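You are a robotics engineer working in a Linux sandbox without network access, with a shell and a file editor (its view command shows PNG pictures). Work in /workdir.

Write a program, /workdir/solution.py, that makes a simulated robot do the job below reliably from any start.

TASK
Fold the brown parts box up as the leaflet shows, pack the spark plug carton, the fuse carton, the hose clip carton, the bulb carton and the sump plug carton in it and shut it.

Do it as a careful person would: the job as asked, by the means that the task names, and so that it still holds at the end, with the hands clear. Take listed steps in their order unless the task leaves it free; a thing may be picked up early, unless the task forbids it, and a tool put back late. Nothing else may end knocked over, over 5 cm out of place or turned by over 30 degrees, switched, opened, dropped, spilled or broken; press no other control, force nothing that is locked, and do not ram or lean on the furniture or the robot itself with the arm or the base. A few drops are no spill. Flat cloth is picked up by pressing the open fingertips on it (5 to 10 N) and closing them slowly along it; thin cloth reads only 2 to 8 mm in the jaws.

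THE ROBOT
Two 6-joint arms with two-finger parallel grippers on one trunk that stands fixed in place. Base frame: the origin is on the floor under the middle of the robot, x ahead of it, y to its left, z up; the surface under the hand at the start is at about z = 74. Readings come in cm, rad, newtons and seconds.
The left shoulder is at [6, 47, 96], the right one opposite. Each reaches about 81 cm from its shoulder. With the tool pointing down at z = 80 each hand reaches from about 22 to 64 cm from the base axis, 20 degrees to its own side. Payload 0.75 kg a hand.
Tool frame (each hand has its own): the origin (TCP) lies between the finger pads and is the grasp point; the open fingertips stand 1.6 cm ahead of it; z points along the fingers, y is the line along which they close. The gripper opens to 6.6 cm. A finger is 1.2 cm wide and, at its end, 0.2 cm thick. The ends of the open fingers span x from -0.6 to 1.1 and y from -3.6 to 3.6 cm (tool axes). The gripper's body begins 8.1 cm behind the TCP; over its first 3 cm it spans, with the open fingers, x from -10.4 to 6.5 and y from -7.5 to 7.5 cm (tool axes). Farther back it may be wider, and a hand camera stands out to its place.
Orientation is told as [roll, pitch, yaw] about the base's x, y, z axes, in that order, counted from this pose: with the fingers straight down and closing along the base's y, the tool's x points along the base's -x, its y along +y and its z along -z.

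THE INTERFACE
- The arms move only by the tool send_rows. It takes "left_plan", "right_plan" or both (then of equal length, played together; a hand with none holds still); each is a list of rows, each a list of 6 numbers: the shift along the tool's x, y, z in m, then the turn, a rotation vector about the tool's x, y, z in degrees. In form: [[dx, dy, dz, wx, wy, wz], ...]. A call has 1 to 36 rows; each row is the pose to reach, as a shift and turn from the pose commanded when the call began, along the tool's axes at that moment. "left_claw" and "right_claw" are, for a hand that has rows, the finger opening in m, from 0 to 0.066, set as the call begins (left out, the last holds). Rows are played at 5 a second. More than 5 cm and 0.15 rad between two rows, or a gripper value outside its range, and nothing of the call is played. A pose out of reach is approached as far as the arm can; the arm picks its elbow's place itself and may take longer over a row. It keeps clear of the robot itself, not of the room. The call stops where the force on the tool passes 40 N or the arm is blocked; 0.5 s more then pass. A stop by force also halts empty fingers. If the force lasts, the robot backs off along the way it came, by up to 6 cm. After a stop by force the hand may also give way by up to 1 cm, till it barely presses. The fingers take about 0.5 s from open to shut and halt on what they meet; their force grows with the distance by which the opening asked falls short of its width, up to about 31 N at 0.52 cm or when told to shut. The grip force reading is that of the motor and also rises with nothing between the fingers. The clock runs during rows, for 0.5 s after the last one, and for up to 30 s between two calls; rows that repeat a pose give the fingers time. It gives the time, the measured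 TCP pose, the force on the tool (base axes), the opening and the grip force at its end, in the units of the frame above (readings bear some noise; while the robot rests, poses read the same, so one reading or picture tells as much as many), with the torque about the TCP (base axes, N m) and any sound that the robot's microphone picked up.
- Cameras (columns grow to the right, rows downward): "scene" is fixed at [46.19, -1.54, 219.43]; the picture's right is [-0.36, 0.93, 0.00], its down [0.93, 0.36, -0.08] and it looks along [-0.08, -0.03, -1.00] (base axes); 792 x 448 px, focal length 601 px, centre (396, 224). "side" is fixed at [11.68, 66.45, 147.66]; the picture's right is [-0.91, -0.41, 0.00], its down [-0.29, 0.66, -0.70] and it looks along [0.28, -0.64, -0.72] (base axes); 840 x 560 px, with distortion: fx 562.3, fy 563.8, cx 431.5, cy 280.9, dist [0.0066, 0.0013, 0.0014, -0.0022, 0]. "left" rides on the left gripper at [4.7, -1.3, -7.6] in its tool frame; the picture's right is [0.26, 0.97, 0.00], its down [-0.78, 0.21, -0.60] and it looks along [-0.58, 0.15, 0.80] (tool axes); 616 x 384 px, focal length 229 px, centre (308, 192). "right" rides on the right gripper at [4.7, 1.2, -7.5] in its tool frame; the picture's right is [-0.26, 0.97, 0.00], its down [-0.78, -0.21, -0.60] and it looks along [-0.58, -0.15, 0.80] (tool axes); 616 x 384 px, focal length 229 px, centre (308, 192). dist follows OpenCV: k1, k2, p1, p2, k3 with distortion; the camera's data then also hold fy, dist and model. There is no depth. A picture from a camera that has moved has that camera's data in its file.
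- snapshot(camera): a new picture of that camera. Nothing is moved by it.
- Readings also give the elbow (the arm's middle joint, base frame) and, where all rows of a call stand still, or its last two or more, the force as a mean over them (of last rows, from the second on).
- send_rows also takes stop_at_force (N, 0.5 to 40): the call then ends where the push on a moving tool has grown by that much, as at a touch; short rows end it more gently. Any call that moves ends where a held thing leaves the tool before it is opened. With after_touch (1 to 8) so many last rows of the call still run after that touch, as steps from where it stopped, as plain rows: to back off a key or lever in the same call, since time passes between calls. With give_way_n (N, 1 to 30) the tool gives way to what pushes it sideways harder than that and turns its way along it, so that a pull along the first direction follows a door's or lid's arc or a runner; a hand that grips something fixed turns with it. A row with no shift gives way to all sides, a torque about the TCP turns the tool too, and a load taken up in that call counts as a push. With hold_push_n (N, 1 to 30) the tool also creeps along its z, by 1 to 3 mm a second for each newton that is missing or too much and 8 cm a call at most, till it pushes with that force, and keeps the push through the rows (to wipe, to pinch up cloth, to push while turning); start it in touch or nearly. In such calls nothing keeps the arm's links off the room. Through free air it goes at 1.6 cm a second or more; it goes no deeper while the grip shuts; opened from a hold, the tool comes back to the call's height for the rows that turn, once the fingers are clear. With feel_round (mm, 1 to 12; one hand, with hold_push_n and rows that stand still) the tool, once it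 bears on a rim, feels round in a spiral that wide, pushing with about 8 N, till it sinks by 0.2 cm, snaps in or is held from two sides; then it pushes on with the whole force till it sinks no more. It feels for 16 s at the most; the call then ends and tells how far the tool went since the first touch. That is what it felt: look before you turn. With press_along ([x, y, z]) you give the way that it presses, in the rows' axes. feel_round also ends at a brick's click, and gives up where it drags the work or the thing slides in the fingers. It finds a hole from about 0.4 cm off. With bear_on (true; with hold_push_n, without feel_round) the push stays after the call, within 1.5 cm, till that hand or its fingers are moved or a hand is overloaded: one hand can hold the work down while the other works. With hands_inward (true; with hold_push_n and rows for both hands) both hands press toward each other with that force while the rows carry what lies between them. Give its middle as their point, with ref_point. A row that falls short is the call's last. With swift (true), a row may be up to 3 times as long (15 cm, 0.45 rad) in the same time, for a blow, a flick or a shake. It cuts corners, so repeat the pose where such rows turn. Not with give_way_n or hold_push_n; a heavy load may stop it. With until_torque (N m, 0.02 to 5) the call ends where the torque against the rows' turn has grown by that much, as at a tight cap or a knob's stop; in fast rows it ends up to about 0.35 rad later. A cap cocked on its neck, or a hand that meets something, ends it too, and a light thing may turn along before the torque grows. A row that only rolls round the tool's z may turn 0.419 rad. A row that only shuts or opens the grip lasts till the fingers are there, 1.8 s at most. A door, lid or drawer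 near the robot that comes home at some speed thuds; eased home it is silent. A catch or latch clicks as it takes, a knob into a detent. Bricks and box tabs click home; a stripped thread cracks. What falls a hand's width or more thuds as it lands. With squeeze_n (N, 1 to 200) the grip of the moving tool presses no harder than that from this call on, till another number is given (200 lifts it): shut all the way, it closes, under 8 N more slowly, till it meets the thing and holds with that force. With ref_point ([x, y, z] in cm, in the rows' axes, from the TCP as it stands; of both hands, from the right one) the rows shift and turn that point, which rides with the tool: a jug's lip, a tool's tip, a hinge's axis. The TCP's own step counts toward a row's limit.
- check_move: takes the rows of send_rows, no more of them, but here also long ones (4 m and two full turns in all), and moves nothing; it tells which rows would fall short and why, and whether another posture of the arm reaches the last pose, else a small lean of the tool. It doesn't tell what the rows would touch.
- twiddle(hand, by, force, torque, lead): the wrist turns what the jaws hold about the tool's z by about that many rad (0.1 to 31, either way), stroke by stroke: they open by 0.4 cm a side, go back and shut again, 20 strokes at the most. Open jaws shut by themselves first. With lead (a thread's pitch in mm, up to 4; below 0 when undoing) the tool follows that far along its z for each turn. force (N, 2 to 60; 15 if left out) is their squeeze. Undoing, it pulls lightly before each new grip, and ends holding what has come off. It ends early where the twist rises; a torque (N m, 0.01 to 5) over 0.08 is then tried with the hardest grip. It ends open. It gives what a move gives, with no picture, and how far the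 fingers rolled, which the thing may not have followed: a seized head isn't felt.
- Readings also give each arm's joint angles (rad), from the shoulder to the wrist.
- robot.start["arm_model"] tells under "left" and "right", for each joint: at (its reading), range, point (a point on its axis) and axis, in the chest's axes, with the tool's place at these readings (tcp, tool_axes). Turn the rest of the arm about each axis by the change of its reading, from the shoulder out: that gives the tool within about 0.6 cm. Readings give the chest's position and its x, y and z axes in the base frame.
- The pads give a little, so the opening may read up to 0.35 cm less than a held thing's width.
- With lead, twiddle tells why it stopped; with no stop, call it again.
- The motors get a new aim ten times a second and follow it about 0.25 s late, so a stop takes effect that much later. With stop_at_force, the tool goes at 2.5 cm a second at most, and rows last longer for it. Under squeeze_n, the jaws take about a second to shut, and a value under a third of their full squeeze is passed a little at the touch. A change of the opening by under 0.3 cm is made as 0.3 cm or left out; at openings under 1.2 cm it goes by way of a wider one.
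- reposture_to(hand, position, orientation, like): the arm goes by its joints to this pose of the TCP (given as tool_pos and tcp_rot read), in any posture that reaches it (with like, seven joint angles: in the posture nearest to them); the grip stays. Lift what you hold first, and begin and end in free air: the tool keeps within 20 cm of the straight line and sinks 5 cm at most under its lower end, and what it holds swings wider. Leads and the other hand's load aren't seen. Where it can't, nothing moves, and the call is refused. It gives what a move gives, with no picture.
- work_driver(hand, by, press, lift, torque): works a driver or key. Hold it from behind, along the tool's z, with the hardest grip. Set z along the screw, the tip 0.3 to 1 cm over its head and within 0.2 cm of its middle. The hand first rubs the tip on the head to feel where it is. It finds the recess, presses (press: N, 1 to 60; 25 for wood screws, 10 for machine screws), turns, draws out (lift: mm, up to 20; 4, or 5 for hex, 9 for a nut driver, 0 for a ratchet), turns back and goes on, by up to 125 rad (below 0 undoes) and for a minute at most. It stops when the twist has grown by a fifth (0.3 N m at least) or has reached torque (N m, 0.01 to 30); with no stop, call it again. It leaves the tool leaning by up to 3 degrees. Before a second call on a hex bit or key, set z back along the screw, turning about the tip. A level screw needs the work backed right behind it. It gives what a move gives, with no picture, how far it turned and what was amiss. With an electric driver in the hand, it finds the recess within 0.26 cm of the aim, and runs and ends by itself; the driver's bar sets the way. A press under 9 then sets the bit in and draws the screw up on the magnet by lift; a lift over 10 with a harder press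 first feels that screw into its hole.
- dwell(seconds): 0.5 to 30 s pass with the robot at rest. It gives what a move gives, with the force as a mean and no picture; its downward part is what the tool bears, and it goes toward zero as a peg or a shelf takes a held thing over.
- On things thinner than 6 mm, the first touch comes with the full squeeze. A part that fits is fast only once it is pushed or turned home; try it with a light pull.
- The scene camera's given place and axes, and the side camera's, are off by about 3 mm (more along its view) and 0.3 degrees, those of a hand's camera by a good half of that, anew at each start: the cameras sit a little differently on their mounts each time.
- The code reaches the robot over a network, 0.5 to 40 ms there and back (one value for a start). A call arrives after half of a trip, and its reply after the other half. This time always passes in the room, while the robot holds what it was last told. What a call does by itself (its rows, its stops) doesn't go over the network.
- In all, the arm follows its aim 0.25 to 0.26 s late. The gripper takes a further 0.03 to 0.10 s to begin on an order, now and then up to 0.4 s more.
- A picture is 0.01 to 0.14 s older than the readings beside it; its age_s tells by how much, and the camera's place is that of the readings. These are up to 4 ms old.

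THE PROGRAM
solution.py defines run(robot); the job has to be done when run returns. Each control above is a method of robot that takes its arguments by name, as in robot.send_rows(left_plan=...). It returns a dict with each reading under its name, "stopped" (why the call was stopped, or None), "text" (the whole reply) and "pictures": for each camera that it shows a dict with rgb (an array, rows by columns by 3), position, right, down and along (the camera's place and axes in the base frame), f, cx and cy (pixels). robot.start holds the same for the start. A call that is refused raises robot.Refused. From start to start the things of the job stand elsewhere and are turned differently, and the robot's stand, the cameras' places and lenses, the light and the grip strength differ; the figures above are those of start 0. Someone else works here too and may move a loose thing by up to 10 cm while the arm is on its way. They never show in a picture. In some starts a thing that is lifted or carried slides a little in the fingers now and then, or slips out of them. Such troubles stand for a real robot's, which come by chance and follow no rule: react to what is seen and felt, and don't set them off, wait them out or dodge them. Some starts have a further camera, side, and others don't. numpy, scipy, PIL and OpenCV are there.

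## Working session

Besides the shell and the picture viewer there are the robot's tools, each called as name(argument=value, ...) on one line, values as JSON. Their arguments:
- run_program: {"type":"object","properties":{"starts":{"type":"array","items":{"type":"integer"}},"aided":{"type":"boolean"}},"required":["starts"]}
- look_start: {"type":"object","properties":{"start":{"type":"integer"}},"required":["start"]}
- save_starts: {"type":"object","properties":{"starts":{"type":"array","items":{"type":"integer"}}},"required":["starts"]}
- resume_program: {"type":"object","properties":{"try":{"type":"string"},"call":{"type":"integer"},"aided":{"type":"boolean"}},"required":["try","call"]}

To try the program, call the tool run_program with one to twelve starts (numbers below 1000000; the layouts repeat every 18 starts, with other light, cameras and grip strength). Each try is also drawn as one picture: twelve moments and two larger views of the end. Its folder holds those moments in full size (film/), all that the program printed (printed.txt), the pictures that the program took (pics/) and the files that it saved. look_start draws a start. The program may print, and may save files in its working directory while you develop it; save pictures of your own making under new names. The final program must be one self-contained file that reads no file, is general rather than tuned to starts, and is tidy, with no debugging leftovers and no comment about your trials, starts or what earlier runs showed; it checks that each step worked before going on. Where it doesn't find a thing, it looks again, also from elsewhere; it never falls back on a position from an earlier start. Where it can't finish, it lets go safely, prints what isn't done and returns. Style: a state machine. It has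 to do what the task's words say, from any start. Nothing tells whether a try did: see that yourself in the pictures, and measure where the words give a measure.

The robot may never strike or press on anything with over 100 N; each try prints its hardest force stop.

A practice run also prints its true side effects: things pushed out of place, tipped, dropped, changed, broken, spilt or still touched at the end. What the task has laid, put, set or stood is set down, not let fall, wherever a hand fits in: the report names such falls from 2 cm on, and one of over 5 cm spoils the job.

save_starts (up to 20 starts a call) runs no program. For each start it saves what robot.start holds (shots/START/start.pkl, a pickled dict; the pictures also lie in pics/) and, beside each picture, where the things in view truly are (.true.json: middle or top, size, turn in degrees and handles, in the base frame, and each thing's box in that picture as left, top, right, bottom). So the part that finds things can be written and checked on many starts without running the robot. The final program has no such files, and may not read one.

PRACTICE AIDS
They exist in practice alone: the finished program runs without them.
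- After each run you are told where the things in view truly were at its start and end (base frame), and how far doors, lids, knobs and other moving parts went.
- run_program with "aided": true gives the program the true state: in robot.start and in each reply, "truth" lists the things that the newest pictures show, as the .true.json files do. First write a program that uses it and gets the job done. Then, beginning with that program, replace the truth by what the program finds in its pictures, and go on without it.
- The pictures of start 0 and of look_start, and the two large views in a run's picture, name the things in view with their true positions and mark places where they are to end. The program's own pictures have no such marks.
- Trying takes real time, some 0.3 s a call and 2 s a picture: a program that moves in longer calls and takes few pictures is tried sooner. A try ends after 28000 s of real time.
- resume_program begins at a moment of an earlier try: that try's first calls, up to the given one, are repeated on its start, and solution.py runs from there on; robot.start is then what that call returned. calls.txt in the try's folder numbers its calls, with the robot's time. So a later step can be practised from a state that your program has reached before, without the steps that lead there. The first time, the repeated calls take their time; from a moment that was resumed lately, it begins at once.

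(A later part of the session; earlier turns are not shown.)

```bash
cd /workdir; cat src/b_*.py
```

```text
# ---------------------------------------------------------------- pictures

class Picture:
    """A camera picture, the place it was taken from, and its pixels sorted by colour."""

    def __init__(self, data, pose=None, slack=(0.15, 0.4)):
        self.data = data
        axes = np.column_stack([data['right'], data['down'], data['along']])
        self.pose = pose or Pose(vec(*data['position']), Rotation.from_matrix(axes).as_matrix())
        self.slack = slack  # how far off that place may be, in cm and degrees
        rgb = cv2.GaussianBlur(data['rgb'].astype(np.float32), (0, 0), 0.6)
        self.red_over_blue = rgb[..., 0] - rgb[..., 2]
        self.warmth = self.red_over_blue / (rgb.sum(2) + 40)
        self.light = np.log(rgb.mean(2) + 8)
        red, green, blue = np.moveaxis(np.log(rgb + 8), 2, 0)
        u, v = red - green, blue - green
        table = (u < -0.17) & (u > -0.7) & (abs(v + 0.2 * (u + 0.35)) < 0.13)
        card = (u > 0.07) & (u < 0.45) & (v < -0.14) & (v > -0.7) & (v < -0.9 * u)
        usual = np.median(self.light[table | card]) if (table | card).any() else 5.0
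        black = (self.light < usual - 0.6) & (abs(u) < 0.28) & (abs(v) < 0.28)
        hand = cv2.morphologyEx(black.astype(np.uint8), cv2.MORPH_OPEN, np.ones((7, 7)))
        masks = {'table': table & (hand == 0), 'card': card & (hand == 0),
                 'clear': cv2.dilate(hand, np.ones((7, 7))) == 0,
                 'green': (u < -0.3) & (v < -0.18), 'red': (u > 0.55) & (v > -0.35),
                 'yellow': (v < -0.75) & (u < 0.38), 'blue': (v > 0.3) & (u < -0.2),
                 'white': (abs(u) < 0.12) & (abs(v) < 0.13) & (self.light > usual + 0.1)}
        table, card = (cv2.morphologyEx(masks[name].astype(np.uint8), cv2.MORPH_OPEN, np.ones((size, size)))
                       for name, size in (('table', 3), ('card', 5)))
        masks['ground'] = cv2.morphologyEx(table | card, cv2.MORPH_CLOSE, np.ones((3, 3)))
        self.mask = {name: mask.astype(np.float32) for name, mask in masks.items()}

    def project(self, points):
        seen = (points - self.pose.p) @ self.pose.R
        depth = np.maximum(seen[..., 2], 0.5)
        x, y = seen[..., 0] / depth, seen[..., 1] / depth
        data = self.data
        if 'dist' in data:
            k1, k2, p1, p2, k3 = data['dist']
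            r = x * x + y * y
            gain = 1 + r * (k1 + r * (k2 + r * k3))
            x, y = (x * gain + 2 * p1 * x * y + p2 * (r + 2 * x * x),
                    y * gain + p1 * (r + 2 * y * y) + 2 * p2 * x * y)
        pixels = np.stack([x * data['f'] + data['cx'], y * data.get('fy', data['f']) + data['cy']], -1)
        return np.where(seen[..., 2:] > 1.5, pixels - 0.5, -1e3)

    def sample(self, image, pixels):
        """Values of an image, or of a named mask, at a two-dimensional array of pixels."""
        image = self.mask[image] if isinstance(image, str) else image
        return cv2.remap(image, pixels.astype(np.float32), None, cv2.INTER_LINEAR)

    def from_above(self, image, height=0.0):
        """The picture laid out on the map of the table."""
        return self.sample(image, self.project(MAP_POINTS + Z * height))

    def edges(self, pixels, normals, reach):
        """Offsets along the normals, and there the steps from card to table and in brightness."""
        offsets = np.arange(-reach - 4, reach + 4.1, 0.5)
        line = pixels[:, None] + normals[:, None] * offsets[:, None]

        def profile(image):
            values = self.sample(image, line)
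            return lambda shift: values[:, 8 + shift:len(offsets) - 8 + shift]

        warmth, colour, light, clear = map(profile, (self.warmth, self.red_over_blue, self.light, 'clear'))
        to_table = (warmth(-6) > 0.09) & (np.minimum(warmth(4), warmth(7)) < -0.035)
        return (offsets[8:-8], to_table * (colour(-2) - colour(2)) / 16,
                abs(light(-2) - light(2)) * (clear(0) > 0.99) / 0.16)


MAP_CELL = 0.5
MAP_X, MAP_Y = np.arange(0, 90, MAP_CELL), np.arange(-80, 80, MAP_CELL)
MAP_POINTS = np.stack(np.broadcast_arrays(MAP_X[:, None], MAP_Y, TABLE), -1)


def map_index(points):
    cells = np.round((points[..., :2] - [MAP_X[0], MAP_Y[0]]) / MAP_CELL).astype(int)
    return cells[..., 0].clip(0, len(MAP_X) - 1), cells[..., 1].clip(0, len(MAP_Y) - 1)


def disc(radius):
    size = 2 * round(radius / MAP_CELL) + 1
    return cv2.getStructuringElement(cv2.MORPH_ELLIPSE, (size, size))


def around(point, radius):
    return np.linalg.norm(MAP_POINTS[..., :2] - point[:2], axis=2) < radius


def bench_maps(picture):
    """Maps of the bench top in front of the leaflet, and of the leaflet that leans at its far edge."""
    table = cv2.morphologyEx((picture.from_above('table') > 0.5).astype(np.uint8), cv2.MORPH_OPEN, disc(1.5))
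    outlines, _ = cv2.findContours(table, cv2.RETR_EXTERNAL, cv2.CHAIN_APPROX_SIMPLE)
    pieces = [outline for outline in outlines if cv2.contourArea(outline) * MAP_CELL ** 2 > 150]
    if not pieces:
        raise Trouble('the bench top is not in view')
    top = cv2.fillConvexPoly(np.zeros_like(table), cv2.convexHull(np.vstack(pieces)), 1)
    paper = (picture.from_above('white') > 0.5) & (MAP_X > 52)[:, None] & (cv2.erode(top, disc(2)) > 0)
    leaflet = cv2.morphologyEx(paper.astype(np.uint8), cv2.MORPH_CLOSE, disc(0.5))
    _, labels, sizes, _ = cv2.connectedComponentsWithStats(leaflet)
    large = np.flatnonzero(sizes[1:, cv2.CC_STAT_AREA] * MAP_CELL ** 2 > 60) + 1
    leaflet = np.maximum.accumulate(np.isin(labels, large), 0)
    return (cv2.erode(top & ~leaflet, disc(1.0)) > 0), leaflet


def fingertip_pixels(pictures, expected):
    """Where the open fingers' tip corners show in a hand camera's pictures."""
    light = np.max([picture.light for picture in pictures], 0)
    found = []
    for side, pixel in zip((-1, 1), expected):
        patch = cv2.getRectSubPix(light, (33, 33), tuple(map(float, pixel)))
        patch = np.exp(cv2.resize(patch, (165, 165), interpolation=cv2.INTER_CUBIC))
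        finger, ground = np.percentile(patch, (6, 65))
        rows, columns = np.nonzero(patch < finger + 0.4 * (ground - finger))
        tip = np.argmax(-side * 0.5 * columns - 0.87 * rows)
        found.append(pixel + (vec(columns[tip], rows[tip]) - 82) / 5)
    return np.array(found)


# ---------------------------------------------------------------- the box

CARD = 0.3
Panel = namedtuple('Panel', 'parent pivot axis outline')


def blank_panels():
    """The flat blank in the box frame: x along the front wall, y from the front toward the lid."""
    def mirrored(corners):
        return [(-x, y) for x, y in reversed(corners)]

    def panel(parent, pivot, axis, corners):
        return Panel(parent, vec(*pivot, CARD / 2), axis, np.array(corners))

    panels = {}
    for name, parent, hinge, corners in (
            ('floor', None, 0, [(10.17, -7.42), (10.17, 7.42)]),
            ('front', 'floor', -7.42, [(10.2, -12.72), (10.2, -7.42)]),
            ('top', 'front', -12.72, [(9.85, -13.4), (9.85, -12.72)]),
            ('inner', 'top', -13.4, [(9.62, -18.57), (9.85, -13.4)]),
            ('back', 'floor', 7.42, [(10.2, 7.42), (10.2, 12.69)]),
            ('lid', 'back', 12.69, [(9.75, 12.69), (9.75, 26.49)]),
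            ('flap', 'lid', 26.49, [(9.2, 26.49), (8.05, 31.0)])):
        panels[name] = panel(parent, (0, hinge), np.sign(hinge) * X, corners + mirrored(corners))
    wall = [(10.17, -7.09), (15.48, -7.09), (15.48, 7.09), (10.17, 7.09)]
    ear = [(10.48, 7.09), (15.27, 7.09), (15.27, 11.15), (14.25, 13.08), (10.48, 13.08)]
    front_ear = [(x, -y) for x, y in reversed(ear)]
    wing = [(9.69, 13.25), (10.64, 13.5), (11.3, 13.95), (12.19, 14.85), (13.3, 16.5),
            (14.2, 18.2), (14.2, 24.15), (9.69, 25.95)]
    for side in (1, -1):
        for part, parent, pivot, axis, corners in (
                ('side', 'floor', (side * 10.17, 0), -side * Y, wall),
                ('front ear', sided('side', side), (0, -7.09), -X, front_ear),
                ('back ear', sided('side', side), (0, 7.09), X, ear),
                ('wing', 'lid', (side * 9.69, 0), -side * Y, wing)):
            panels[sided(part, side)] = panel(parent, pivot, axis, corners if side > 0 else mirrored(corners))
    return panels


def sided(part, side):
    return ('near ' if side > 0 else 'far ') + part


def carried_by(hinge, name):
    return name is not None and (name == hinge or carried_by(hinge, PANELS[name].parent))


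def rim_samples():
    """Points along the rims of both faces: panel, point, direction, face, and whether it is a cut."""
    samples = []
    for number, (name, panel) in enumerate(PANELS.items()):
        hinges = [each for other, each in PANELS.items() if name in (other, each.parent) and each.parent]
        for a, b in zip(panel.outline, np.roll(panel.outline, -1, 0)):
            count = int(np.linalg.norm(b - a) / 0.5)
            for x, y in (a + (b - a) * (k + 0.5) / count for k in range(count)):
                cut = all(abs(np.cross(vec(x, y, 0) - each.pivot, each.axis)[2]) > 0.01 for each in hinges)
                if not (name == 'inner' and y < -18.5 and 3.6 < abs(x) < 7.6):  # the tabs stand out there
                    samples += [(number, (x, y, CARD * (0.5 + 0.35 * face)), (*unit(b - a), 0), face, cut)
                                for face in (-1, 1)]
    return [np.array(column) for column in zip(*samples)]


def half_planes(outline):
    along = unit(np.roll(outline, -1, 0) - outline)
    out = np.column_stack([along[:, 1], -along[:, 0]])
    return np.resize(np.column_stack([out, -dot(out, outline)]), (8, 3))


PANELS = blank_panels()
HINGES = list(PANELS)[1:]
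CARRIES = np.array([[carried_by(hinge, name) for hinge in HINGES] for name in PANELS])
RIM_PANEL, RIM_POINT, RIM_ALONG, RIM_FACE, RIM_CUT = rim_samples()
BOUNDS = np.array([half_planes(panel.outline) for panel in PANELS.values()])
Contour = namedtuple('Contour', 'panel point pixel normal free')


class Box:
    """Where the box lies and how far its hinges are folded.

    The box frame is mirrored if need be, so that its x always points to the robot.
    """

    def __init__(self, centre, yaw):
        self.centre, self.yaw = centre, yaw
        self.mirror = -1 if math.cos(yaw) > 0 else 1
        self.angle = dict.fromkeys(HINGES, 0.0)

    @property
    def axes(self):
        return rot(Z * self.yaw) * [self.mirror, 1, 1]

    def world(self, points):
        return self.centre + np.asarray(points, float) @ self.axes.T

    def local(self, points):
        return (points - self.centre) @ self.axes

    def frames(self):
        """Turns and shifts that take each panel from the flat blank into the room."""
        frames = {'floor': (self.axes, self.centre)}
        for name in HINGES:
            panel = PANELS[name]
            (R, t), fold = frames[panel.parent], rot(panel.axis * math.radians(self.angle[name]))
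            frames[name] = R @ fold, t + R @ (panel.pivot - fold @ panel.pivot)
        return [np.array(column) for column in zip(*frames.values())]

    def surface(self):
        """Points all over the card."""
        flat = grid((-15.4, 15.4), (-18.5, 30.9), step=0.4)
        within = (BOUNDS @ np.column_stack([flat, np.ones(len(flat))]).T).max(1) <= 0
        flat = np.column_stack([flat, np.full(len(flat), CARD / 2)])
        return np.vstack([flat[inside] @ R.T + t for inside, R, t in zip(within, *self.frames())])

    def shadow(self, eye):
        """The panels' outlines as they fall on the table when seen from a point."""
        for panel, R, t in zip(PANELS.values(), *self.frames()):
            rays = np.insert(panel.outline, 2, CARD / 2, 1) @ R.T + t - eye
            yield eye + rays * (TABLE - eye[2]) / rays[:, 2:]

    def contour(self, picture):
        """The rims that show against the room (free) or against card well behind them."""
        (R, t), eye = self.frames(), picture.pose.p
        point = np.einsum('nij,nj->ni', R[RIM_PANEL], RIM_POINT) + t[RIM_PANEL]
        along, face = np.einsum('nij,nj->ni', R[RIM_PANEL], RIM_ALONG), R[RIM_PANEL, :, 2]
        out, face, view = np.cross(along, face) * self.mirror, face * RIM_FACE[:, None], unit(eye - point)
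        across = unit(np.cross(along, view))
        across *= np.sign(dot(across, face + out))[:, None]
        face_seen, cut_seen = dot(view, face) > 0, dot(view, out) > 0
        cut_width = CARD * dot(view, out) * picture.data['f'] / np.linalg.norm(eye - point, axis=1)
        ridge = face_seen & RIM_CUT & (cut_width > 2.5) & (point[:, 2] > TABLE + 1)
        shown = (ridge | (face_seen != cut_seen)) & (picture.sample('clear', picture.project(point)[None])[0] > 0)
        panel, point, along, across, ridge = (each[shown] for each in (RIM_PANEL, point, along, across, ridge))
        origin = np.einsum('pji,pj->pi', R, eye - t)[:, None]

        def depth_behind(targets):
            rays = (targets - eye) @ R
            with np.errstate(all='ignore'):
                ratio = (CARD / 2 - origin[..., 2]) / rays[..., 2]
                spot = origin + rays * ratio[..., None]
                spot[..., 2] = 1
                hit = (ratio > 0) & ((spot @ BOUNDS.transpose(0, 2, 1)).max(2) <= 0)
            hit[panel, np.arange(len(panel))] = False
            return (np.where(hit, ratio, np.inf).min(0) - 1) * np.linalg.norm(targets - eye, axis=1)

        behind = np.minimum(depth_behind(point + 0.2 * across), depth_behind(point + 0.38 * across))
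        keep = (depth_behind(point) > -0.6) & ((behind > 1.2) | ridge)
        pixel = picture.project(point)
        normal = unit(picture.project(point + 0.05 * along) - pixel)[:, ::-1] * [1, -1]
        normal *= np.sign(dot(normal, picture.project(point + 0.05 * across) - pixel))[:, None]
        return Contour(panel[keep], point[keep], pixel[keep], normal[keep], (np.isinf(behind) & ~ridge)[keep])

    def search(self, picture, yaws):
        """Find the box anywhere on the table, by its silhouette at its present folds."""
        seen = picture.from_above('card') - picture.from_above('table')
        outlines = [points[:, :2] - self.centre[:2] for points in self.shadow(picture.pose.p)]
        radius, best = 72, (0,)
        seen = np.pad(seen, radius)
        allowed = (abs(MAP_X - 42) < 22)[:, None] & (abs(MAP_Y) < 32)
        for yaw in yaws:
            shape = np.zeros((2 * radius + 1,) * 2, np.float32)
            for outline in outlines:
                cells = outline @ rot(Z * (yaw - self.yaw))[:2, :2].T / MAP_CELL + radius
                cv2.fillConvexPoly(shape, np.round(cells[:, ::-1]).astype(np.int32), 1)
            shape = 2 * shape - cv2.dilate(shape, disc(3))
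            score = cv2.matchTemplate(seen, shape, cv2.TM_CCORR) * allowed / abs(shape).sum()
            best = max(best, (score.max(), yaw, score.argmax()))
        if best[0] < 0.45:
            return False
        self.centre, self.yaw = MAP_POINTS.reshape(-1, 3)[best[2]].copy(), best[1]
        return True

    def evidence(self, pictures):
        """How well the pictures bear out the present pose and folds, in rim samples."""
        total = 0.0
        for picture in pictures:
            rim = self.contour(picture)
            if len(rim.pixel):
                _, to_table, shade = picture.edges(rim.pixel, rim.normal, 1.5)
                inside = picture.sample('table', (rim.pixel - 3 * rim.normal)[None])[0]
                outside = picture.sample('card', (rim.pixel + 3 * rim.normal)[None])[0]
                edge = np.maximum(to_table, shade).max(1).clip(0, 1)
                total += np.sum(edge - 0.4 - inside - 0.6 * outside * rim.free)
        return total

    def scan(self, pictures, hinge, low, high):
        """Find a hinge's angle within a range; tell by how much it beats any rival angle."""
        angles = np.arange(low, high + 1, 3.0)
        guess, scores = self.angle[hinge], []
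        for self.angle[hinge] in angles:
            scores.append(self.evidence(pictures) - 0.02 * abs(self.angle[hinge] - guess))
        self.angle[hinge] = best = angles[np.argmax(scores)]
        return max(scores) - np.max(scores, where=abs(angles - best) > 14, initial=min(scores))

    def fit(self, pictures, loose=(), ignore=(), shift=(0.6, 2.0), reaches=(12, 8, 5, 4, 3)):
        """Refine pose, folds and the cameras' places on the rims; tell the share of rims matched.

        The loose hinges may turn freely; what the ignored ones carry is left out.
        """
        leeway = np.concatenate(
            [[shift[0], shift[0], math.radians(shift[1])],
             [math.radians(8 if hinge in loose else 1.5 if self.angle[hinge] else 0.05) for hinge in HINGES]]
            + [np.repeat([each.slack[0], math.radians(each.slack[1])], 3) for each in pictures])
        used = ~CARRIES[:, [HINGES.index(hinge) for hinge in ignore]].any(1)
        moved, first = np.zeros(len(leeway)), 3 + len(HINGES)
        for reach in reaches:
            rows, errors, weights, count = [np.zeros((0, len(leeway)))], [[]], [[]], 0
            for k, picture in enumerate(pictures):
                rim = self.contour(picture)
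                rim = Contour(*(column[used[rim.panel]] for column in rim))
                if len(rim.pixel):
                    error, weight = rim_offsets(picture, rim, reach)
                    own, camera = self.slopes(picture, rim)
                    rows.append(np.zeros((len(error), len(leeway))))
                    rows[-1][:, :first], rows[-1][:, first + 6 * k:first + 6 * k + 6] = own, camera
                    errors.append(error)
                    weights.append(weight)
                    count += len(error)
            slope, error, weight = np.vstack(rows), np.concatenate(errors), np.concatenate(weights)
            step, scale = np.zeros(len(leeway)), max(0.7, reach / 6)
            for _ in range(4):
                trust = weight / (scale ** 2 + (error - slope @ step) ** 2) / 4
                step = np.linalg.solve(slope.T @ (slope * trust[:, None]) + np.diag(leeway ** -2),
                                       slope.T @ (trust * error) - moved / leeway ** 2)
            moved += step
            self.centre, self.yaw = self.centre + vec(*step[:2], 0), self.yaw + step[2]
            for hinge, change in zip(HINGES, np.degrees(step[3:first])):
                self.angle[hinge] += change if hinge in loose or self.angle[hinge] else 0
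            for picture, change in zip(pictures, step[first:].reshape(-1, 6)):
                picture.pose = Pose(picture.pose.p + change[:3], rot(change[3:]) @ picture.pose.R)
        return np.sum((weight > 0) & (abs(error - slope @ step) < 1.5)) / (count + 20)

    def slopes(self, picture, rim):
        """How each rim sample moves across its edge with pose and folds, and with the camera."""
        pull = np.stack([dot(picture.project(rim.point + 0.01 * axis) - rim.pixel, rim.normal) / 0.01
                         for axis in (X, Y, Z)], 1)
        R, t = self.frames()
        columns = [pull[:, 0], pull[:, 1], np.cross(rim.point - self.centre, pull)[:, 2]]
        for k, hinge in enumerate(HINGES):
            pivot, axis = R[k + 1] @ PANELS[hinge].pivot + t[k + 1], R[k + 1] @ PANELS[hinge].axis
            columns.append(np.cross(rim.point - pivot, pull) @ axis * self.mirror * CARRIES[rim.panel, k])
        return np.column_stack(columns), -np.hstack([pull, np.cross(rim.point - picture.pose.p, pull)])


def rim_offsets(picture, rim, reach):
    """How far, in pixels, the picture's edges lie from the model's rims, and their weights."""
    offsets, to_table, shade = picture.edges(rim.pixel, rim.normal, reach)
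    edge = np.where(rim.free[:, None], to_table, shade * (reach <= 5))
    peaks = (edge > 0.5) & (edge >= np.roll(edge, 1, 1)) & (edge >= np.roll(edge, -1, 1))
    best = np.argmax(peaks * np.sqrt(abs(edge)) * np.exp(-(offsets / reach) ** 2), 1)[:, None]
    around = np.take_along_axis(edge, (best + np.arange(-2, 3)).clip(0, len(offsets) - 1), 1).clip(0) ** 2
    error = offsets[best[:, 0]] + 0.5 * (around @ np.arange(-2, 3)) / (around.sum(1) + 1e-9)
    return error, peaks.any(1) * np.where(rim.free, 1.0, 0.3)


# ---------------------------------------------------------------- the cartons

CARTONS = {'spark plug': ('green', (9.0, 2.3, 2.3)), 'fuse': ('red', (7.0, 2.8, 2.0)),
           'hose clip': ('white', (6.5, 3.4, 2.4)), 'bulb': ('yellow', (6.0, 3.4, 2.2)),
           'sump plug': ('blue', (5.5, 4.0, 2.2))}
HALF_TURN = np.diag([-1.0, -1.0, 1.0])


def cuboid_edges():
    """Points along a cube's edges, with the normals of the two faces that meet there."""
    samples = [(a * np.roll(Y, k) + b * np.roll(Z, k) + along * np.roll(X, k), a * np.roll(Y, k), b * np.roll(Z, k))
               for k in range(3) for a in (-1, 1) for b in (-1, 1) for along in np.linspace(-0.8, 0.8, 7)]
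    return [np.array(column) for column in zip(*samples)]


EDGE_POINT, EDGE_FACE_A, EDGE_FACE_B = cuboid_edges()


class Carton:
    """One carton: size is along the axes of its pose, length first and height last."""

    def __init__(self, name):
        self.name, self.colour, self.size = name, CARTONS[name][0], vec(*CARTONS[name][1])
        self.pose = None

    def points(self, pose=None):
        pose = pose or self.pose
        return pose.p + grid(*zip(-self.size / 2, self.size / 2), step=0.4) @ pose.R.T

    def outline_match(self, picture, centres, axes, margin):
        """For many poses, the share of the silhouette with ground outside it and none inside."""
        eye = np.einsum('nji,nj->ni', axes, picture.pose.p - centres)[:, None]
        point = EDGE_POINT * self.size / 2
        on_outline = dot(eye - point, EDGE_FACE_A) * dot(eye - point, EDGE_FACE_B) < 0
        across = unit(np.cross(np.cross(EDGE_FACE_A, EDGE_FACE_B), eye - point))
        across *= margin * np.sign(dot(across, EDGE_FACE_A + EDGE_FACE_B))[..., None]
        outside, inside = (picture.project(centres[:, None] + each @ axes.transpose(0, 2, 1))
                           for each in (point + across, point - across))
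        seen = on_outline * picture.sample('clear', outside)
        contrast = picture.sample('ground', outside) - picture.sample('ground', inside)
        return dot(contrast, seen) / np.maximum(seen.sum(1), 0.8 * on_outline.sum(1))

    def fit(self, picture, pose, shift, turn):
        """The best level pose within a shift and a turn of a given one, and its match."""
        pixel = np.linalg.norm(pose.p - picture.pose.p) / picture.data['f']
        while True:
            steps = grid((-1, 1), (-1, 1), (-1, 1), step=0.3) * [shift, shift, math.radians(turn)]
            centres = pose.p + steps[:, :2] @ pose.R[:, :2].T
            axes = Rotation.from_rotvec(steps[:, 2:] * Z).as_matrix() @ pose.R
            margin = max(0.25, 1.6 * pixel, 0.35 * shift)
            match = sum(self.outline_match(picture, centres, axes, margin * k) for k in (0.7, 1.4)) / 2
            near_best = np.flatnonzero(match > match.max() - 0.01)
            best = near_best[np.argmin(np.linalg.norm(steps[near_best] - steps[near_best].mean(0), axis=1))]
            pose = Pose(centres[best], axes[best])
            if shift < 0.25:
                return pose, match[best] * self.colour_match(picture, pose)
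            shift, turn = shift * 0.4, turn * 0.4

    def colour_match(self, picture, pose):
        pixels = picture.project(pose.p + (self.points(pose) - pose.p) * 0.8)[None]
        share = {colour: picture.sample(colour, pixels).mean() for colour, _ in CARTONS.values()}
        own = share.pop(self.colour)
        share.pop('white', None)
        return float(np.clip(own / 0.15 - sum(share.values()) / 0.1, 0, 1))

    def search(self, picture, where):
        """Find the carton near its last pose, or else lying on any long face in a part of the map."""
        colour = cv2.blur(picture.from_above(self.colour, 2), (5, 5))
        ground = cv2.blur(picture.from_above('table', 2) + picture.from_above('card', 2), (25, 25))
        promise = colour * ground * where
        flat, before = vec(*CARTONS[self.name][1]), self.size
        pose, match = self.fit(picture, self.pose, 1.5, 20) if self.pose else (None, 0.0)
        found = [(match + 0.03, before, pose)]
        for _ in range(4):
            spot = MAP_POINTS.reshape(-1, 3)[promise.argmax()]
            if promise.max() < 0.08 or max(match for match, _, _ in found) > 0.75:
                break
            promise *= np.linalg.norm(MAP_POINTS - spot, axis=2) > 5
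            for self.size, yaw in product((flat, flat[[0, 2, 1]]), (0, 60, 120)):
                guess = Pose(spot + Z * self.size[2] / 2, rot(Z * math.radians(yaw)))
                pose, match = self.fit(picture, guess, 2.2, 35)
                doubt = 0.08 * (self.size[2] != flat[2]) + 0.06 * (self.size[2] != before[2])
                found.append((match * where[map_index(pose.p)] - doubt, self.size, pose))
        match, size, pose = max(found, key=lambda each: each[0])
        if match < 0.45:
            self.size = before
            return False
        turned = self.pose and pose.R[:, 0] @ self.pose.R[:, 0] < 0
        self.size, self.pose = size, Pose(pose.p, pose.R @ HALF_TURN if turned else pose.R)
        return True
```

```bash
cd /workdir; cat dev/devjob.py; cat dev/w.py; cat dev/tw.sh; ls runs/076_start20; tail -60 runs/076_start20/out.txt | cut -c1-260
```

```text
import sys, pickle, time, traceback, glob, functools, os
sys.path.insert(0,'/workdir/dev')
import sol
from sol import *
np.set_printoptions(precision=2,suppress=True,linewidth=200)
def truth_angles(T,mirror):
    m={'front':'front wall','top':'wall top','inner':'inner wall','back':'back wall','lid':'lid','flap':'lid flap'}
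    for s in (1,-1):
        w='right' if s*mirror>0 else 'left'
        for p,q in (('side','side'),('front ear','front ear'),('back ear','back ear'),('wing','lid wing')): m[sided(p,s)]=f'{w} {q}'
    return {k:T['brown parts box '+v]['now'] for k,v in m.items() if 'brown parts box '+v in T}
class Proxy:
    def __init__(s,r): s.r=r; s.start=r.start; s.Refused=r.Refused; s.n=0; s.T={}; s.fresh={}; s.clock=0; s.job=None; s.watch=None; s.cams=['scene']; s.clicks=0
    def __getattr__(s,name):
        f=getattr(s.r,name)
        def call(**k):
            s.n+=1; x=f(**k); s.clock=x.get('clock',s.clock)
            if x.get('truth'):
                t=x['truth']; s.fresh={a['name']:a for a in (t['things'] if isinstance(t,dict) else t)}; s.T.update(s.fresh)
            if x.get('stopped'): print(f'   !! call {s.n} stopped:',x['stopped'],'|',x['text'][:150].replace('\n',' '))
            for h in re.findall(r'heard:.*',x['text']): print(f'   !! call {s.n}',h); s.clicks+=h.count('click')
            if name!='snapshot':
                j=s.job; extra=''
                if s.watch:
                    new={}
                    for cam in s.cams:
                        y=s.r.snapshot(camera=cam); s.n+=1; t=y['truth']; new.update({a['name']:a for a in (t['things'] if isinstance(t,dict) else t)}); s.T.update(new)
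                        pickle.dump(dict(n=s.n,tag=j.stack[-1] if j.stack else '',cam=cam,pic=y['pictures'][cam],T=dict(s.T)),open('watch.pkl','ab'))
                    t=truth_angles(new,j.box.mirror); b=s.T['brown parts box']
                    extra=f" || {j.box.local(np.array(b['centre']))[:2]} {math.degrees(wrap(math.radians(b['yaw'])-j.box.yaw)):.0f} "+' '.join(f"{t[h]:.1f}" if h in t else '?' for h in s.watch)
                    if s.watch[:3]==['front','top','inner'] and all(h in t for h in s.watch[:3]):
                        P=j.on_inner_wall([t[h] for h in s.watch[:3]],5.17); extra+=f' foot {P[1]:.2f} {P[2]:.2f}'
                with open('trace.txt','a') as o:
                    for a in j.arms:
                        if name=='send_rows' and a.name+'_plan' in k:
                            b=j.box; L=(lambda p:b.local(p)) if b else (lambda p:p); A=b.axes if b else np.eye(3)
                            q=np.delete(x[a.name+'_joint angles'],2); P=a.forward(q+a.offset)
                            o.write(f"{s.n} {s.clock:.0f} {'/'.join(j.stack[-2:])} {a.name[0]} rows {len(k[a.name+'_plan'])} goal {L(a.goal.p)} off {(P.p-a.goal.p)@A} F {np.array(x[a.name+'_ft_force'])@A} push {a.push@A} gap {x[a.name+'_finger_gap']}{extra}\n")
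            return x
        return call
class Dev(Job):
    stack=[]
    def __init__(s,robot):
        p=Proxy(robot); super().__init__(p); p.job=s; s.pics=[]
    def keep(s,tag):
        d={k:v for k,v in s.__dict__.items() if k not in('robot','pics') and not callable(v)}
        pickle.dump((s.robot.n,tag,d),open('states.pkl','ab'))
    def resume(s,run,n):
        f=open(glob.glob(f'/workdir/runs/{run:03d}_start{startno()}/states.pkl')[0],'rb'); st=None
        while True:
            try: k,tag,d=pickle.load(f)
            except EOFError: break
            if k==n: st=d
        s.__dict__.update(st); s.robot.n=n
    def logpic(s,p,cam):
        pickle.dump(dict(n=s.robot.n,tag='/'.join(s.stack[-2:]),cam=cam,pic=p.data,pose=tuple(p.pose),slack=p.slack,box=copy.deepcopy(s.box),cartons=copy.deepcopy(s.cartons),T=dict(s.robot.T),fresh=list(s.robot.fresh),arms=copy.deepcopy(s.arms)),open('log.pkl','ab')); return p
    def hand_picture(s,arm): return s.logpic(super().hand_picture(arm),arm.name)
    def scene_picture(s): return s.logpic(super().scene_picture(),'scene')
    def boxerr(s):
        b=s.robot.T.get('brown parts box'); o=f'box {s.box.centre[:2]} {math.degrees(s.box.yaw):.1f}'
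        if b: o+=f" err {s.box.centre[:2]-b['centre'][:2]} {math.degrees(wrap(s.box.yaw-math.radians(b['yaw']))):.1f}"
        return o
    def look(s,ranges=None,viewer=None,*a,**k):
        r=super().look(ranges,viewer,*a,**k); t=truth_angles(s.robot.T,s.box.mirror)
        print(f'      look@{s.robot.n}',s.boxerr(),' '.join(f"{h}={r[h]:.0f}({t.get(h,'')})" for h in HINGES if h in (ranges or {}) or abs(t.get(h,r[h])-r[h])>7)); return r
    def carterr(s,c):
        t=s.robot.T.get(c.name+' carton'); o=f'{c.name} {c.pose.p} {c.size}'
        if t: o+=f" err {c.pose.p-t['centre']} {(math.degrees(math.atan2(c.pose.R[1,0],c.pose.R[0,0]))-t['yaw']+90)%180-90:.0f} tilt {t.get('tilt')}"
        return o
    def spot(s,arm,c,*a,**k):
        r=super().spot(arm,c,*a,**k); print(f'      spot@{s.robot.n} moved {r:.1f}',s.carterr(c)); return r
    def find_cartons(s):
        super().find_cartons()
        for c in s.cartons: print('      ',s.carterr(c))
    def calibrate_on_blank(s):
        super().calibrate_on_blank(); print('      ',s.boxerr())
        for a in s.arms: print('      ',a.name,np.degrees(a.offset),a.mount[:3],np.degrees(a.mount[3:]))
    def pry(s,*a,**k):
        e=super().pry(*a,**k); print('      ground %.2f'%e.root[2]); return e
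def traced(name):
    def f(s,*a,**k):
        args=[x if isinstance(x,(int,str)) else round(x,1) if isinstance(x,float) else x.name if hasattr(x,'name') else x if type(x) is tuple else '' for x in a]
        print('  '*len(s.stack)+f'{name}{[x for x in args if x!=""] or ""} @{s.robot.n} t={s.robot.clock:.0f}'); s.keep(name)
        s.stack.append(name)
        try: return getattr(Job,name)(s,*a,**k)
        finally: s.stack.pop()
    return f
for name in [x.name.lower() for x in State]+'come_clear take_stock drag_box set_aside slide transfer set_down hold_down start_panel raise_side crease_side turn_front_ear sweep_back_ear raise_front roll_front clamp_front latch_front crease_lid_panel lift_lid raise_back close_lid pack_carton'.split():
    if hasattr(Job,name): setattr(Dev,name,traced(name))
def practice(body):
    def run(robot):
        sys.stdout=open('out.txt','w',buffering=1); t0=time.time(); g=Dev(robot)
        try: body(g)
        except SystemError as e: print('ABORT',e)
        except Exception: print(traceback.format_exc()[-1500:])
        g.keep('end'); print('end @%d t=%.0f real %.0f cpu %.0f'%(g.robot.n,g.robot.clock,time.time()-t0,time.process_time()))
    return run
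def loadlog(run,name='log.pkl'):
    f=open(glob.glob(f'/workdir/runs/{run}*/{name}')[0],'rb'); L=[]
    while True:
        try: L.append(pickle.load(f))
        except EOFError: return L

def startno(): return int(os.getcwd().rsplit('start',1)[1])
def watched(g,name,hinges,cams=('scene',)):
    f=getattr(g,name)
    def w(*a,**k):
        g.robot.watch=hinges; g.robot.cams=list(cams)
        try: return f(*a,**k)
        finally: g.robot.watch=None
    setattr(g,name,w)
# w.py run cam n,n,n [x0,y0,x1,y1] [width]
from devjob import *
name='watch.pkl' if glob.glob(f'/workdir/runs/{sys.argv[1]}*/watch.pkl') and not os.environ.get('LOG') else 'log.pkl'
L=[l for l in loadlog(sys.argv[1],name) if l['cam'] in sys.argv[2].split(',')]
ns=[int(x) for x in sys.argv[3].split(',')]; L=[min(L,key=lambda l:abs(l['n']-n)) for n in ns]
W=int(sys.argv[5]) if len(sys.argv)>5 else 640; ims=[]
for l in L:
    im=l['pic']['rgb'][:,:,::-1]
    if len(sys.argv)>4 and sys.argv[4]!='-': x0,y0,x1,y1=map(int,sys.argv[4].split(',')); im=im[y0:y1,x0:x1]
    H=ims[0].shape[0] if ims else W*im.shape[0]//im.shape[1]
    im=cv2.resize(im,(W,H),interpolation=cv2.INTER_CUBIC); im=(255*(im/255.)**.7).astype(np.uint8)
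    cv2.putText(im,f"{l['n']} {l['tag'][-20:]}",(4,16),0,.55,(0,255,255),2); ims.append(im)
k=min(len(ims),1920//W)
while len(ims)%k: ims.append(ims[0]*0)
cv2.imwrite('/workdir/dev/v.png',np.vstack([np.hstack(ims[i:i+k]) for i in range(0,len(ims),k)]))
#!/bin/bash
# tw.sh run pattern : watch trace, compact
grep -h "$2" /workdir/runs/$1*/trace.txt | sed -E 's/^([0-9]+) [0-9]+ [a-z_]*\//\1 /; s/rows [0-9]+ //; s/  */ /g; s/\[ /[/g; s/ \]/]/g; s/push \[-?0\. -?0\. -?0\.\] //; s/goal \[[^]]*\] //; s/\|\| \[[^]]*\] -?[0-9]+/|/' | cut -c1-${3:-190}
calls.txt
film
film.png
log.pkl
out.txt
pics
printed.txt
solution.py
states.pkl
trace.txt
      spot@523 moved 0.5 spark plug [26.61 41.73 75.15] [9.  2.3 2.3] err [-0.39 -0.07  0.05] -1 tilt 0
      set_down['spark plug'] @529 t=898
      spot@542 moved 0.1 spark plug [39.86  5.09 75.45] [9.  2.3 2.3] err [-0.14 -0.01  0.05] -1 tilt 0
      look@544 box [36.04  2.24] 181.2 err [-0.16  0.04] 0.2 top=84(91.4) lid=0(12.6) near front ear=82(89.6) near wing=101(91.5)
  pack_carton['fuse'] @544 t=912
    transfer['fuse'] @544 t=912
      spot@547 moved 0.3 fuse [42.56 44.62 75.  ] [7.  2.8 2. ] err [-0.24  0.02  0.  ] 1 tilt 0
      set_down['fuse'] @556 t=930
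      spot@569 moved 0.5 fuse [30.95  5.1  75.3 ] [7.  2.8 2. ] err [-0.25  0.1   0.  ] 0 tilt 0
      look@571 box [35.99  2.45] 180.9 err [-0.11  0.15] -0.1 top=84(91.4) lid=0(12.6) near front ear=81(89.6) near wing=101(91.5)
  pack_carton['hose clip'] @571 t=945
    transfer['hose clip'] @571 t=945
      spot@574 moved 0.3 hose clip [53.97 31.76 75.2 ] [6.5 3.4 2.4] err [-0.23  0.06  0.  ] 0 tilt 0
      set_down['hose clip'] @583 t=963
      spot@595 moved 0.3 hose clip [36.2  -0.62 75.5 ] [6.5 3.4 2.4] err [ 0.   -0.12  0.  ] -1 tilt 0
      look@597 box [36.02  2.44] 180.9 err [-0.08  0.14] -0.1 top=84(91.4) near front ear=82(89.6) near wing=100(91.5)
  pack_carton['bulb'] @597 t=975
    transfer['bulb'] @597 t=975
      spot@602 moved 0.1 bulb [ 44.16 -41.08  75.1 ] [6.  3.4 2.2] err [-0.04 -0.08  0.  ] 0 tilt 0
      set_down['bulb'] @609 t=1002
      spot@622 moved 0.7 bulb [40.54 -0.74 75.4 ] [6.  3.4 2.2] err [-0.06 -0.04  0.  ] 3 tilt 0
      look@624 box [36.    2.46] 180.8 err [-0.1   0.16] -0.2 top=83(91.4) near wing=100(91.5)
  pack_carton['sump plug'] @624 t=1017
    transfer['sump plug'] @624 t=1017
      spot@628 moved 0.0 sump plug [ 34.07 -43.9   75.1 ] [5.5 4.  2.2] err [0.07 0.1  0.  ] -1 tilt 0
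      set_down['sump plug'] @634 t=1038
      spot@647 moved 0.4 sump plug [31.14 -0.42 75.4 ] [5.5 4.  2.2] err [-0.16 -0.12  0.  ] 1 tilt 0
      look@649 box [36.04  2.42] 180.8 err [-0.06  0.12] -0.2 top=83(91.4) near front ear=82(89.6) near wing=100(91.4)
shut @649 t=1052
  close_lid @651 t=1061
      look@676 box [36.39  2.26] 182.0 err [-0.11  0.16] -0.0 top=83(90.9) lid=96(56.1) flap=90(-2.4) near wing=100(91.1)
Could not shut the lid: the lid does not stay shut
come_clear @680 t=1123
take_stock['SHUT'] @686 t=1130
      look@687 box [36.41  2.17] 182.0 err [-0.09  0.07] 0.0 top=83(90.9) lid=97(53.3) flap=90(-1.9) near wing=100(91.1)
       spark plug [39.86  5.09 75.45] [9.  2.3 2.3] err [-0.44 -0.11  0.05] -2 tilt 0
       fuse [30.95  5.1  75.3 ] [7.  2.8 2. ] err [-0.55  0.3   0.  ] -1 tilt 0
       hose clip [36.2  -0.62 75.5 ] [6.5 3.4 2.4] err [-0.5   0.28  0.  ] -3 tilt 0
       bulb [40.54 -0.74 75.4 ] [6.  3.4 2.2] err [-0.56  0.26  0.  ] 2 tilt 0
       sump plug [31.14 -0.42 75.4 ] [5.5 4.  2.2] err [-0.56  0.38  0.  ] -0 tilt 0
      look@691 box [36.42  2.15] 182.2 err [-0.08  0.05] 0.2 top=82(90.9) back=93(39.1) lid=77(53.3) flap=90(-1.9) near back ear=98(89.1) near wing=100(91.1)
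shut @691 t=1134
  close_lid @691 t=1134
      look@715 box [37.31 12.63] 182.2 err [ 0.01 -2.97] 0.2 back=88(52.0) lid=84(54.1) flap=90(-2.1) near wing=100(86.7)
Could not shut the lid: the lid does not stay shut
come_clear @719 t=1192
take_stock['SHUT'] @725 t=1198
      look@726 box [37.31 12.65] 182.0 err [ 0.01 -2.95] -0.0 back=86(52.0) lid=86(54.1) flap=90(-2.1) near wing=100(86.7)
       spark plug [39.86  5.09 75.45] [9.  2.3 2.3] err [ -1.34 -13.41   0.05] -2 tilt 0
       fuse [30.95  5.1  75.3 ] [7.  2.8 2. ] err [ -1.35 -13.1    0.  ] -1 tilt 0
       hose clip [36.2  -0.62 75.5 ] [6.5 3.4 2.4] err [ -1.3  -12.62   0.  ] -1 tilt 0
       bulb [40.54 -0.74 75.4 ] [6.  3.4 2.2] err [ -1.46 -13.84   0.  ] 3 tilt 0
       sump plug [31.14 -0.42 75.4 ] [5.5 4.  2.2] err [ -1.26 -12.92   0.  ] -0 tilt 0
      look@730 box [37.26 12.66] 181.8 err [-0.04 -2.94] -0.2 back=87(52.0) lid=21(54.1) flap=90(-2.1) near wing=100(86.7)
shut @730 t=1202
  close_lid @730 t=1202
Could not shut the lid: the right arm cannot reach [37.0, 14.0, 84.0]
come_clear @743 t=1228
Not done: shut the lid
end @752 t=1246 real 2200 cpu 43
```

```bash
cd /workdir/dev; for r in 076_start20 076_start27 076_start19; do echo == $r; grep -n "flap" ../runs/$r/out.txt | cut -c1-200 | head -12; ./tw.sh $r close_lid 200 | head -24; done
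```

```text
== 076_start20
81:      look@437 box [40.67  4.84] 180.3 err [-0.13  0.14] 0.3 flap=18(17.0) near front ear=81(89.6) near wing=103(91.6)
82:  crease_lid_panel['flap', 124] @437 t=741
83:      look@448 box [40.67  4.92] 180.3 err [-0.13  0.22] 0.3 flap=72(73.3) near front ear=81(89.6) near wing=104(91.5)
131:      look@676 box [36.39  2.26] 182.0 err [-0.11  0.16] -0.0 top=83(90.9) lid=96(56.1) flap=90(-2.4) near wing=100(91.1)
135:      look@687 box [36.41  2.17] 182.0 err [-0.09  0.07] 0.0 top=83(90.9) lid=97(53.3) flap=90(-1.9) near wing=100(91.1)
141:      look@691 box [36.42  2.15] 182.2 err [-0.08  0.05] 0.2 top=82(90.9) back=93(39.1) lid=77(53.3) flap=90(-1.9) near back ear=98(89.1) near wing=100(91.1)
144:      look@715 box [37.31 12.63] 182.2 err [ 0.01 -2.97] 0.2 back=88(52.0) lid=84(54.1) flap=90(-2.1) near wing=100(86.7)
148:      look@726 box [37.31 12.65] 182.0 err [ 0.01 -2.95] -0.0 back=86(52.0) lid=86(54.1) flap=90(-2.1) near wing=100(86.7)
154:      look@730 box [37.26 12.66] 181.8 err [-0.04 -2.94] -0.2 back=87(52.0) lid=21(54.1) flap=90(-2.1) near wing=100(86.7)
652 close_lid l off [0.02 -0.28 -0.27] F [3.08 -1.64 0.5] gap 0.0
653 close_lid l off [-0.03 -0.07 -0.04] F [-0.3 -0.2 0.8] gap 0.0
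654 close_lid l off [0.36 -0.03 0.07] F [4.31 -6.56 14.5] push [0. 0. -5.] gap 0.0
655 close_lid r off [0.11 -0.08 -0.25] F [-0.81 -0.49 0.9] gap 0.0
656 close_lid r off [0.05 -0.09 -0.56] F [-0.81 -0.89 1.7] gap 0.0
657 close_lid r off [0.19 0.06 0.35] F [-2.11 -0.37 -1.7] gap 0.0
658 close_lid r off [0.5 0.07 0.57] F [2.52 1.66 0.4] push [-0. -1. 0.] gap 0.0
659 close_lid r off [-0.05 0.59 0.57] F [2.05 3.77 0.4] push [0. 0. -2.] gap 0.0
660 close_lid l off [0.22 0.2 0.09] F [1.55 -3.22 5.4] gap 0.0
661 close_lid l off [0.09 -0.23 -0.4] F [-1.58 1.62 -2.3] gap 0.0
662 close_lid l off [0.27 -0.36 -0.81] F [-0.24 -2.7 -4.] gap 0.0
663 close_lid l off [0.3 -0.33 -0.48] F [2.26 -3.13 0.] push [0. 1. 0.] gap 0.0
664 close_lid l off [-0.02 -0.52 -0.6] F [-1.92 -1.57 -1.5] push [0. 1. 0.] gap 0.0
664 close_lid r off [-0.2 0.22 1.28] F [1.74 2.48 6.] push [0. 0. -2.5] gap 0.0
665 close_lid r off [-0.29 0.06 1.87] F [3.71 7.85 11.7] push [0. 0. -2.5] gap 0.0
666 close_lid l off [-0.12 -1.07 -1.19] F [-1.41 -0.68 0.5] gap 0.0
667 close_lid l off [0.19 -0.78 -1.28] F [-0.91 -0.99 -5.4] gap 0.0
668 close_lid r off [-0.44 0.51 0.92] F [1.95 3.57 2.8] push [0. 0. -2.5] gap 0.0
669 close_lid r off [-0.33 0.54 0.48] F [-0.69 0.91 3.6] push [-0. -1. -7.] gap 0.0
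671 close_lid r off [-0.23 0.33 0.58] F [0.01 0.6 2.3] gap 0.0
672 close_lid r off [-0.05 0.49 0.95] F [-0.89 0.91 -1.8] gap 0.0
692 close_lid l off [-0.1 -0.21 -0.42] F [1.64 -1.56 0.7] gap 0.0
693 close_lid l off [-0.07 0.07 0.18] F [-0.44 -0.98 1.1] gap 0.0
694 close_lid l off [0.15 0.05 0.06] F [4.29 -5.67 12.9] push [0. 0. -5.] gap 0.0
== 076_start27
86:      look@451 box [40.15  4.21] 183.0 err [-0.25 -0.09] -0.0 flap=16(15.4) near front ear=82(89.6)
87:  crease_lid_panel['flap', 124] @451 t=733
88:      look@462 box [40.15  4.26] 183.0 err [-0.25 -0.14] -0.0 flap=76(77.1) near front ear=82(89.6)
131:      look@672 box [36.47  3.72] 180.8 err [-0.23 -0.18] -0.2 lid=85(38.1) flap=90(77.5)
135:      look@683 box [36.46  3.91] 180.8 err [-0.24  0.01] -0.2 lid=81(38.1) flap=90(77.5)
141:      look@687 box [36.52  3.85] 180.9 err [-0.18 -0.05] -0.1 back=44(90.6) lid=43(38.1) flap=90(77.5)
646 close_lid l off [-0.03 -0.3 -0.5] F [0.9 -0.12 0.8] gap 0.0
647 close_lid l off [0.1 -0.15 -0.58] F [1.19 -0.53 0.] gap 0.0
648 close_lid l off [-0.09 0.06 0.27] F [-0.3 -0.09 -2.1] gap 0.0
649 close_lid l off [0.22 -0.12 -0.09] F [2.47 -1.35 1.2] push [0. 0. -5.] gap 0.0
650 close_lid l off [0.23 -0.03 0.06] F [-1.31 -0.67 12.1] push [0. 0. -14.7] gap 0.0
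651 close_lid l off [0.23 -0.01 0.07] F [-0.31 -0.39 15.7] push [0. 0. -17.56] gap 0.0
652 close_lid r off [0.04 -0.13 -0.25] F [-0.1 0.1 1.] gap 0.0
653 close_lid r off [0.07 -0.05 -0.27] F [-0.01 -0.3 1.6] gap 0.0
654 close_lid r off [0.33 -0.11 0.07] F [1.53 1.47 -0.3] push [0. -1. 0.] gap 0.0
655 close_lid r off [-0.16 0.53 -0.42] F [1.37 3.07 2.] push [0. 0. -2.] gap 0.0
656 close_lid l off [0.25 0.14 0.19] F [-0.21 -0.3 -0.1] gap 0.0
657 close_lid l off [-0.15 0.14 0.76] F [-1.76 1.64 -1.9] gap 0.0
658 close_lid l off [-0.08 -0.08 0.64] F [-0.49 0.61 -1.7] gap 0.0
659 close_lid l off [0.22 0.12 0.7] F [2.21 -4.15 1.6] push [-0. 1. 0.] gap 0.0
660 close_lid l off [-0.41 -0.26 0.79] F [-0.31 -5.29 2.9] push [-0. 1. 0.] gap 0.0
660 close_lid r off [-0.34 0.58 0.31] F [5.95 11.27 10.6] push [0. 0. -2.5] gap 0.0
661 close_lid r off [-0.86 0.46 1.46] F [7.33 15.34 19.1] push [0. 0. -2.5] gap 0.0
662 close_lid l off [-0.53 -0.6 0.39] F [0.29 -5.31 2.6] gap 0.0
663 close_lid l off [0.01 0.17 0.69] F [-1.47 1.43 -1.4] gap 0.0
664 close_lid r off [-1.23 -0.47 3.2] F [4.95 11.4 22.3] push [0. 0. -2.5] gap 0.0
665 close_lid r off [-1.28 -0.53 3.26] F [1.99 8.56 24.1] push [0. -1. -7.] gap 0.0
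667 close_lid r off [-1.2 -0.65 3.11] F [2.04 6.46 19.4] gap 0.0
668 close_lid r off [0. 0.17 0.04] F [0.09 -0.4 -1.] gap 0.0
688 close_lid l off [0.08 -0.24 -0.23] F [1.78 -1.23 0.9] gap 0.0
== 076_start19
98:      look@497 box [40.21  4.21] 181.7 err [0.31 0.11] -0.3 flap=15(14.5) near wing=101(91.7)
99:  crease_lid_panel['flap', 124] @497 t=814
100:      look@508 box [40.22  4.25] 181.7 err [0.32 0.15] -0.3 flap=75(75.9) near wing=101(91.7)
682 close_lid l off [0.28 0.06 -0.21] F [1.49 -1.12 0.3] gap 0.0
683 close_lid l off [0.22 0.03 -0.32] F [0.5 -0.31 0.9] gap 0.0
684 close_lid l off [0.48 0.03 0.02] F [3.63 -5.84 11.5] push [0. 0. -5.] gap 0.0
685 close_lid l off [0.43 0.12 0.12] F [4.52 -6.26 17.2] push [0. 0. -6.95] gap 0.0
686 close_lid r off [-0.15 0.16 0.] F [-0.11 -0.5 1.8] gap 0.0
687 close_lid r off [-0.01 0.14 -0.13] F [-0.89 0.51 1.5] gap 0.0
688 close_lid r off [0.33 -0.23 -0.16] F [1.93 2.08 0.1] push [-0. -1. 0.] gap 0.0
689 close_lid r off [-0.12 0.51 -0.7] F [1.75 3.98 0.9] push [0. 0. -2.] gap 0.0
690 close_lid l off [0.27 0.28 0.17] F [1.88 -1.82 4.9] gap 0.0
691 close_lid l off [0.16 -0.05 -0.19] F [-1.3 0.42 -1.5] gap 0.0
692 close_lid l off [-0.01 -1.18 -1.57] F [0.7 -7.91 -5.7] gap 0.0
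693 close_lid l off [-0.27 -1.03 -1.01] F [0.43 -6.11 -3.6] push [0. 1. 0.] gap 0.0
694 close_lid l off [0.31 -0.32 -0.43] F [-0.14 -2.9 0.2] push [0. 1. 0.] gap 0.0
694 close_lid r off [-0.19 0.16 -0.35] F [-0.48 1.91 2.2] push [0. 0. -2.5] gap 0.0
695 close_lid r off [-0.25 0.37 -0.26] F [1.67 5.98 6.2] push [0. 0. -2.5] gap 0.0
696 close_lid l off [0.28 -0.67 -0.83] F [1.36 -3.02 0.] gap 0.0
697 close_lid l off [0.25 -0.09 -0.29] F [-0.68 1.41 -1.4] gap 0.0
698 close_lid r off [0.03 0.36 -0.45] F [2.16 4.57 2.3] push [0. 0. -2.5] gap 0.0
699 close_lid r off [-0.02 0.26 -0.43] F [0.44 3.29 7.2] push [-0. -1. -7.] gap 0.0
701 close_lid r off [0.04 0.11 -0.34] F [0.02 1.9 1.1] gap 0.0
702 close_lid r off [0.21 0. -0.28] F [0. 0.3 -1.] gap 0.0
```

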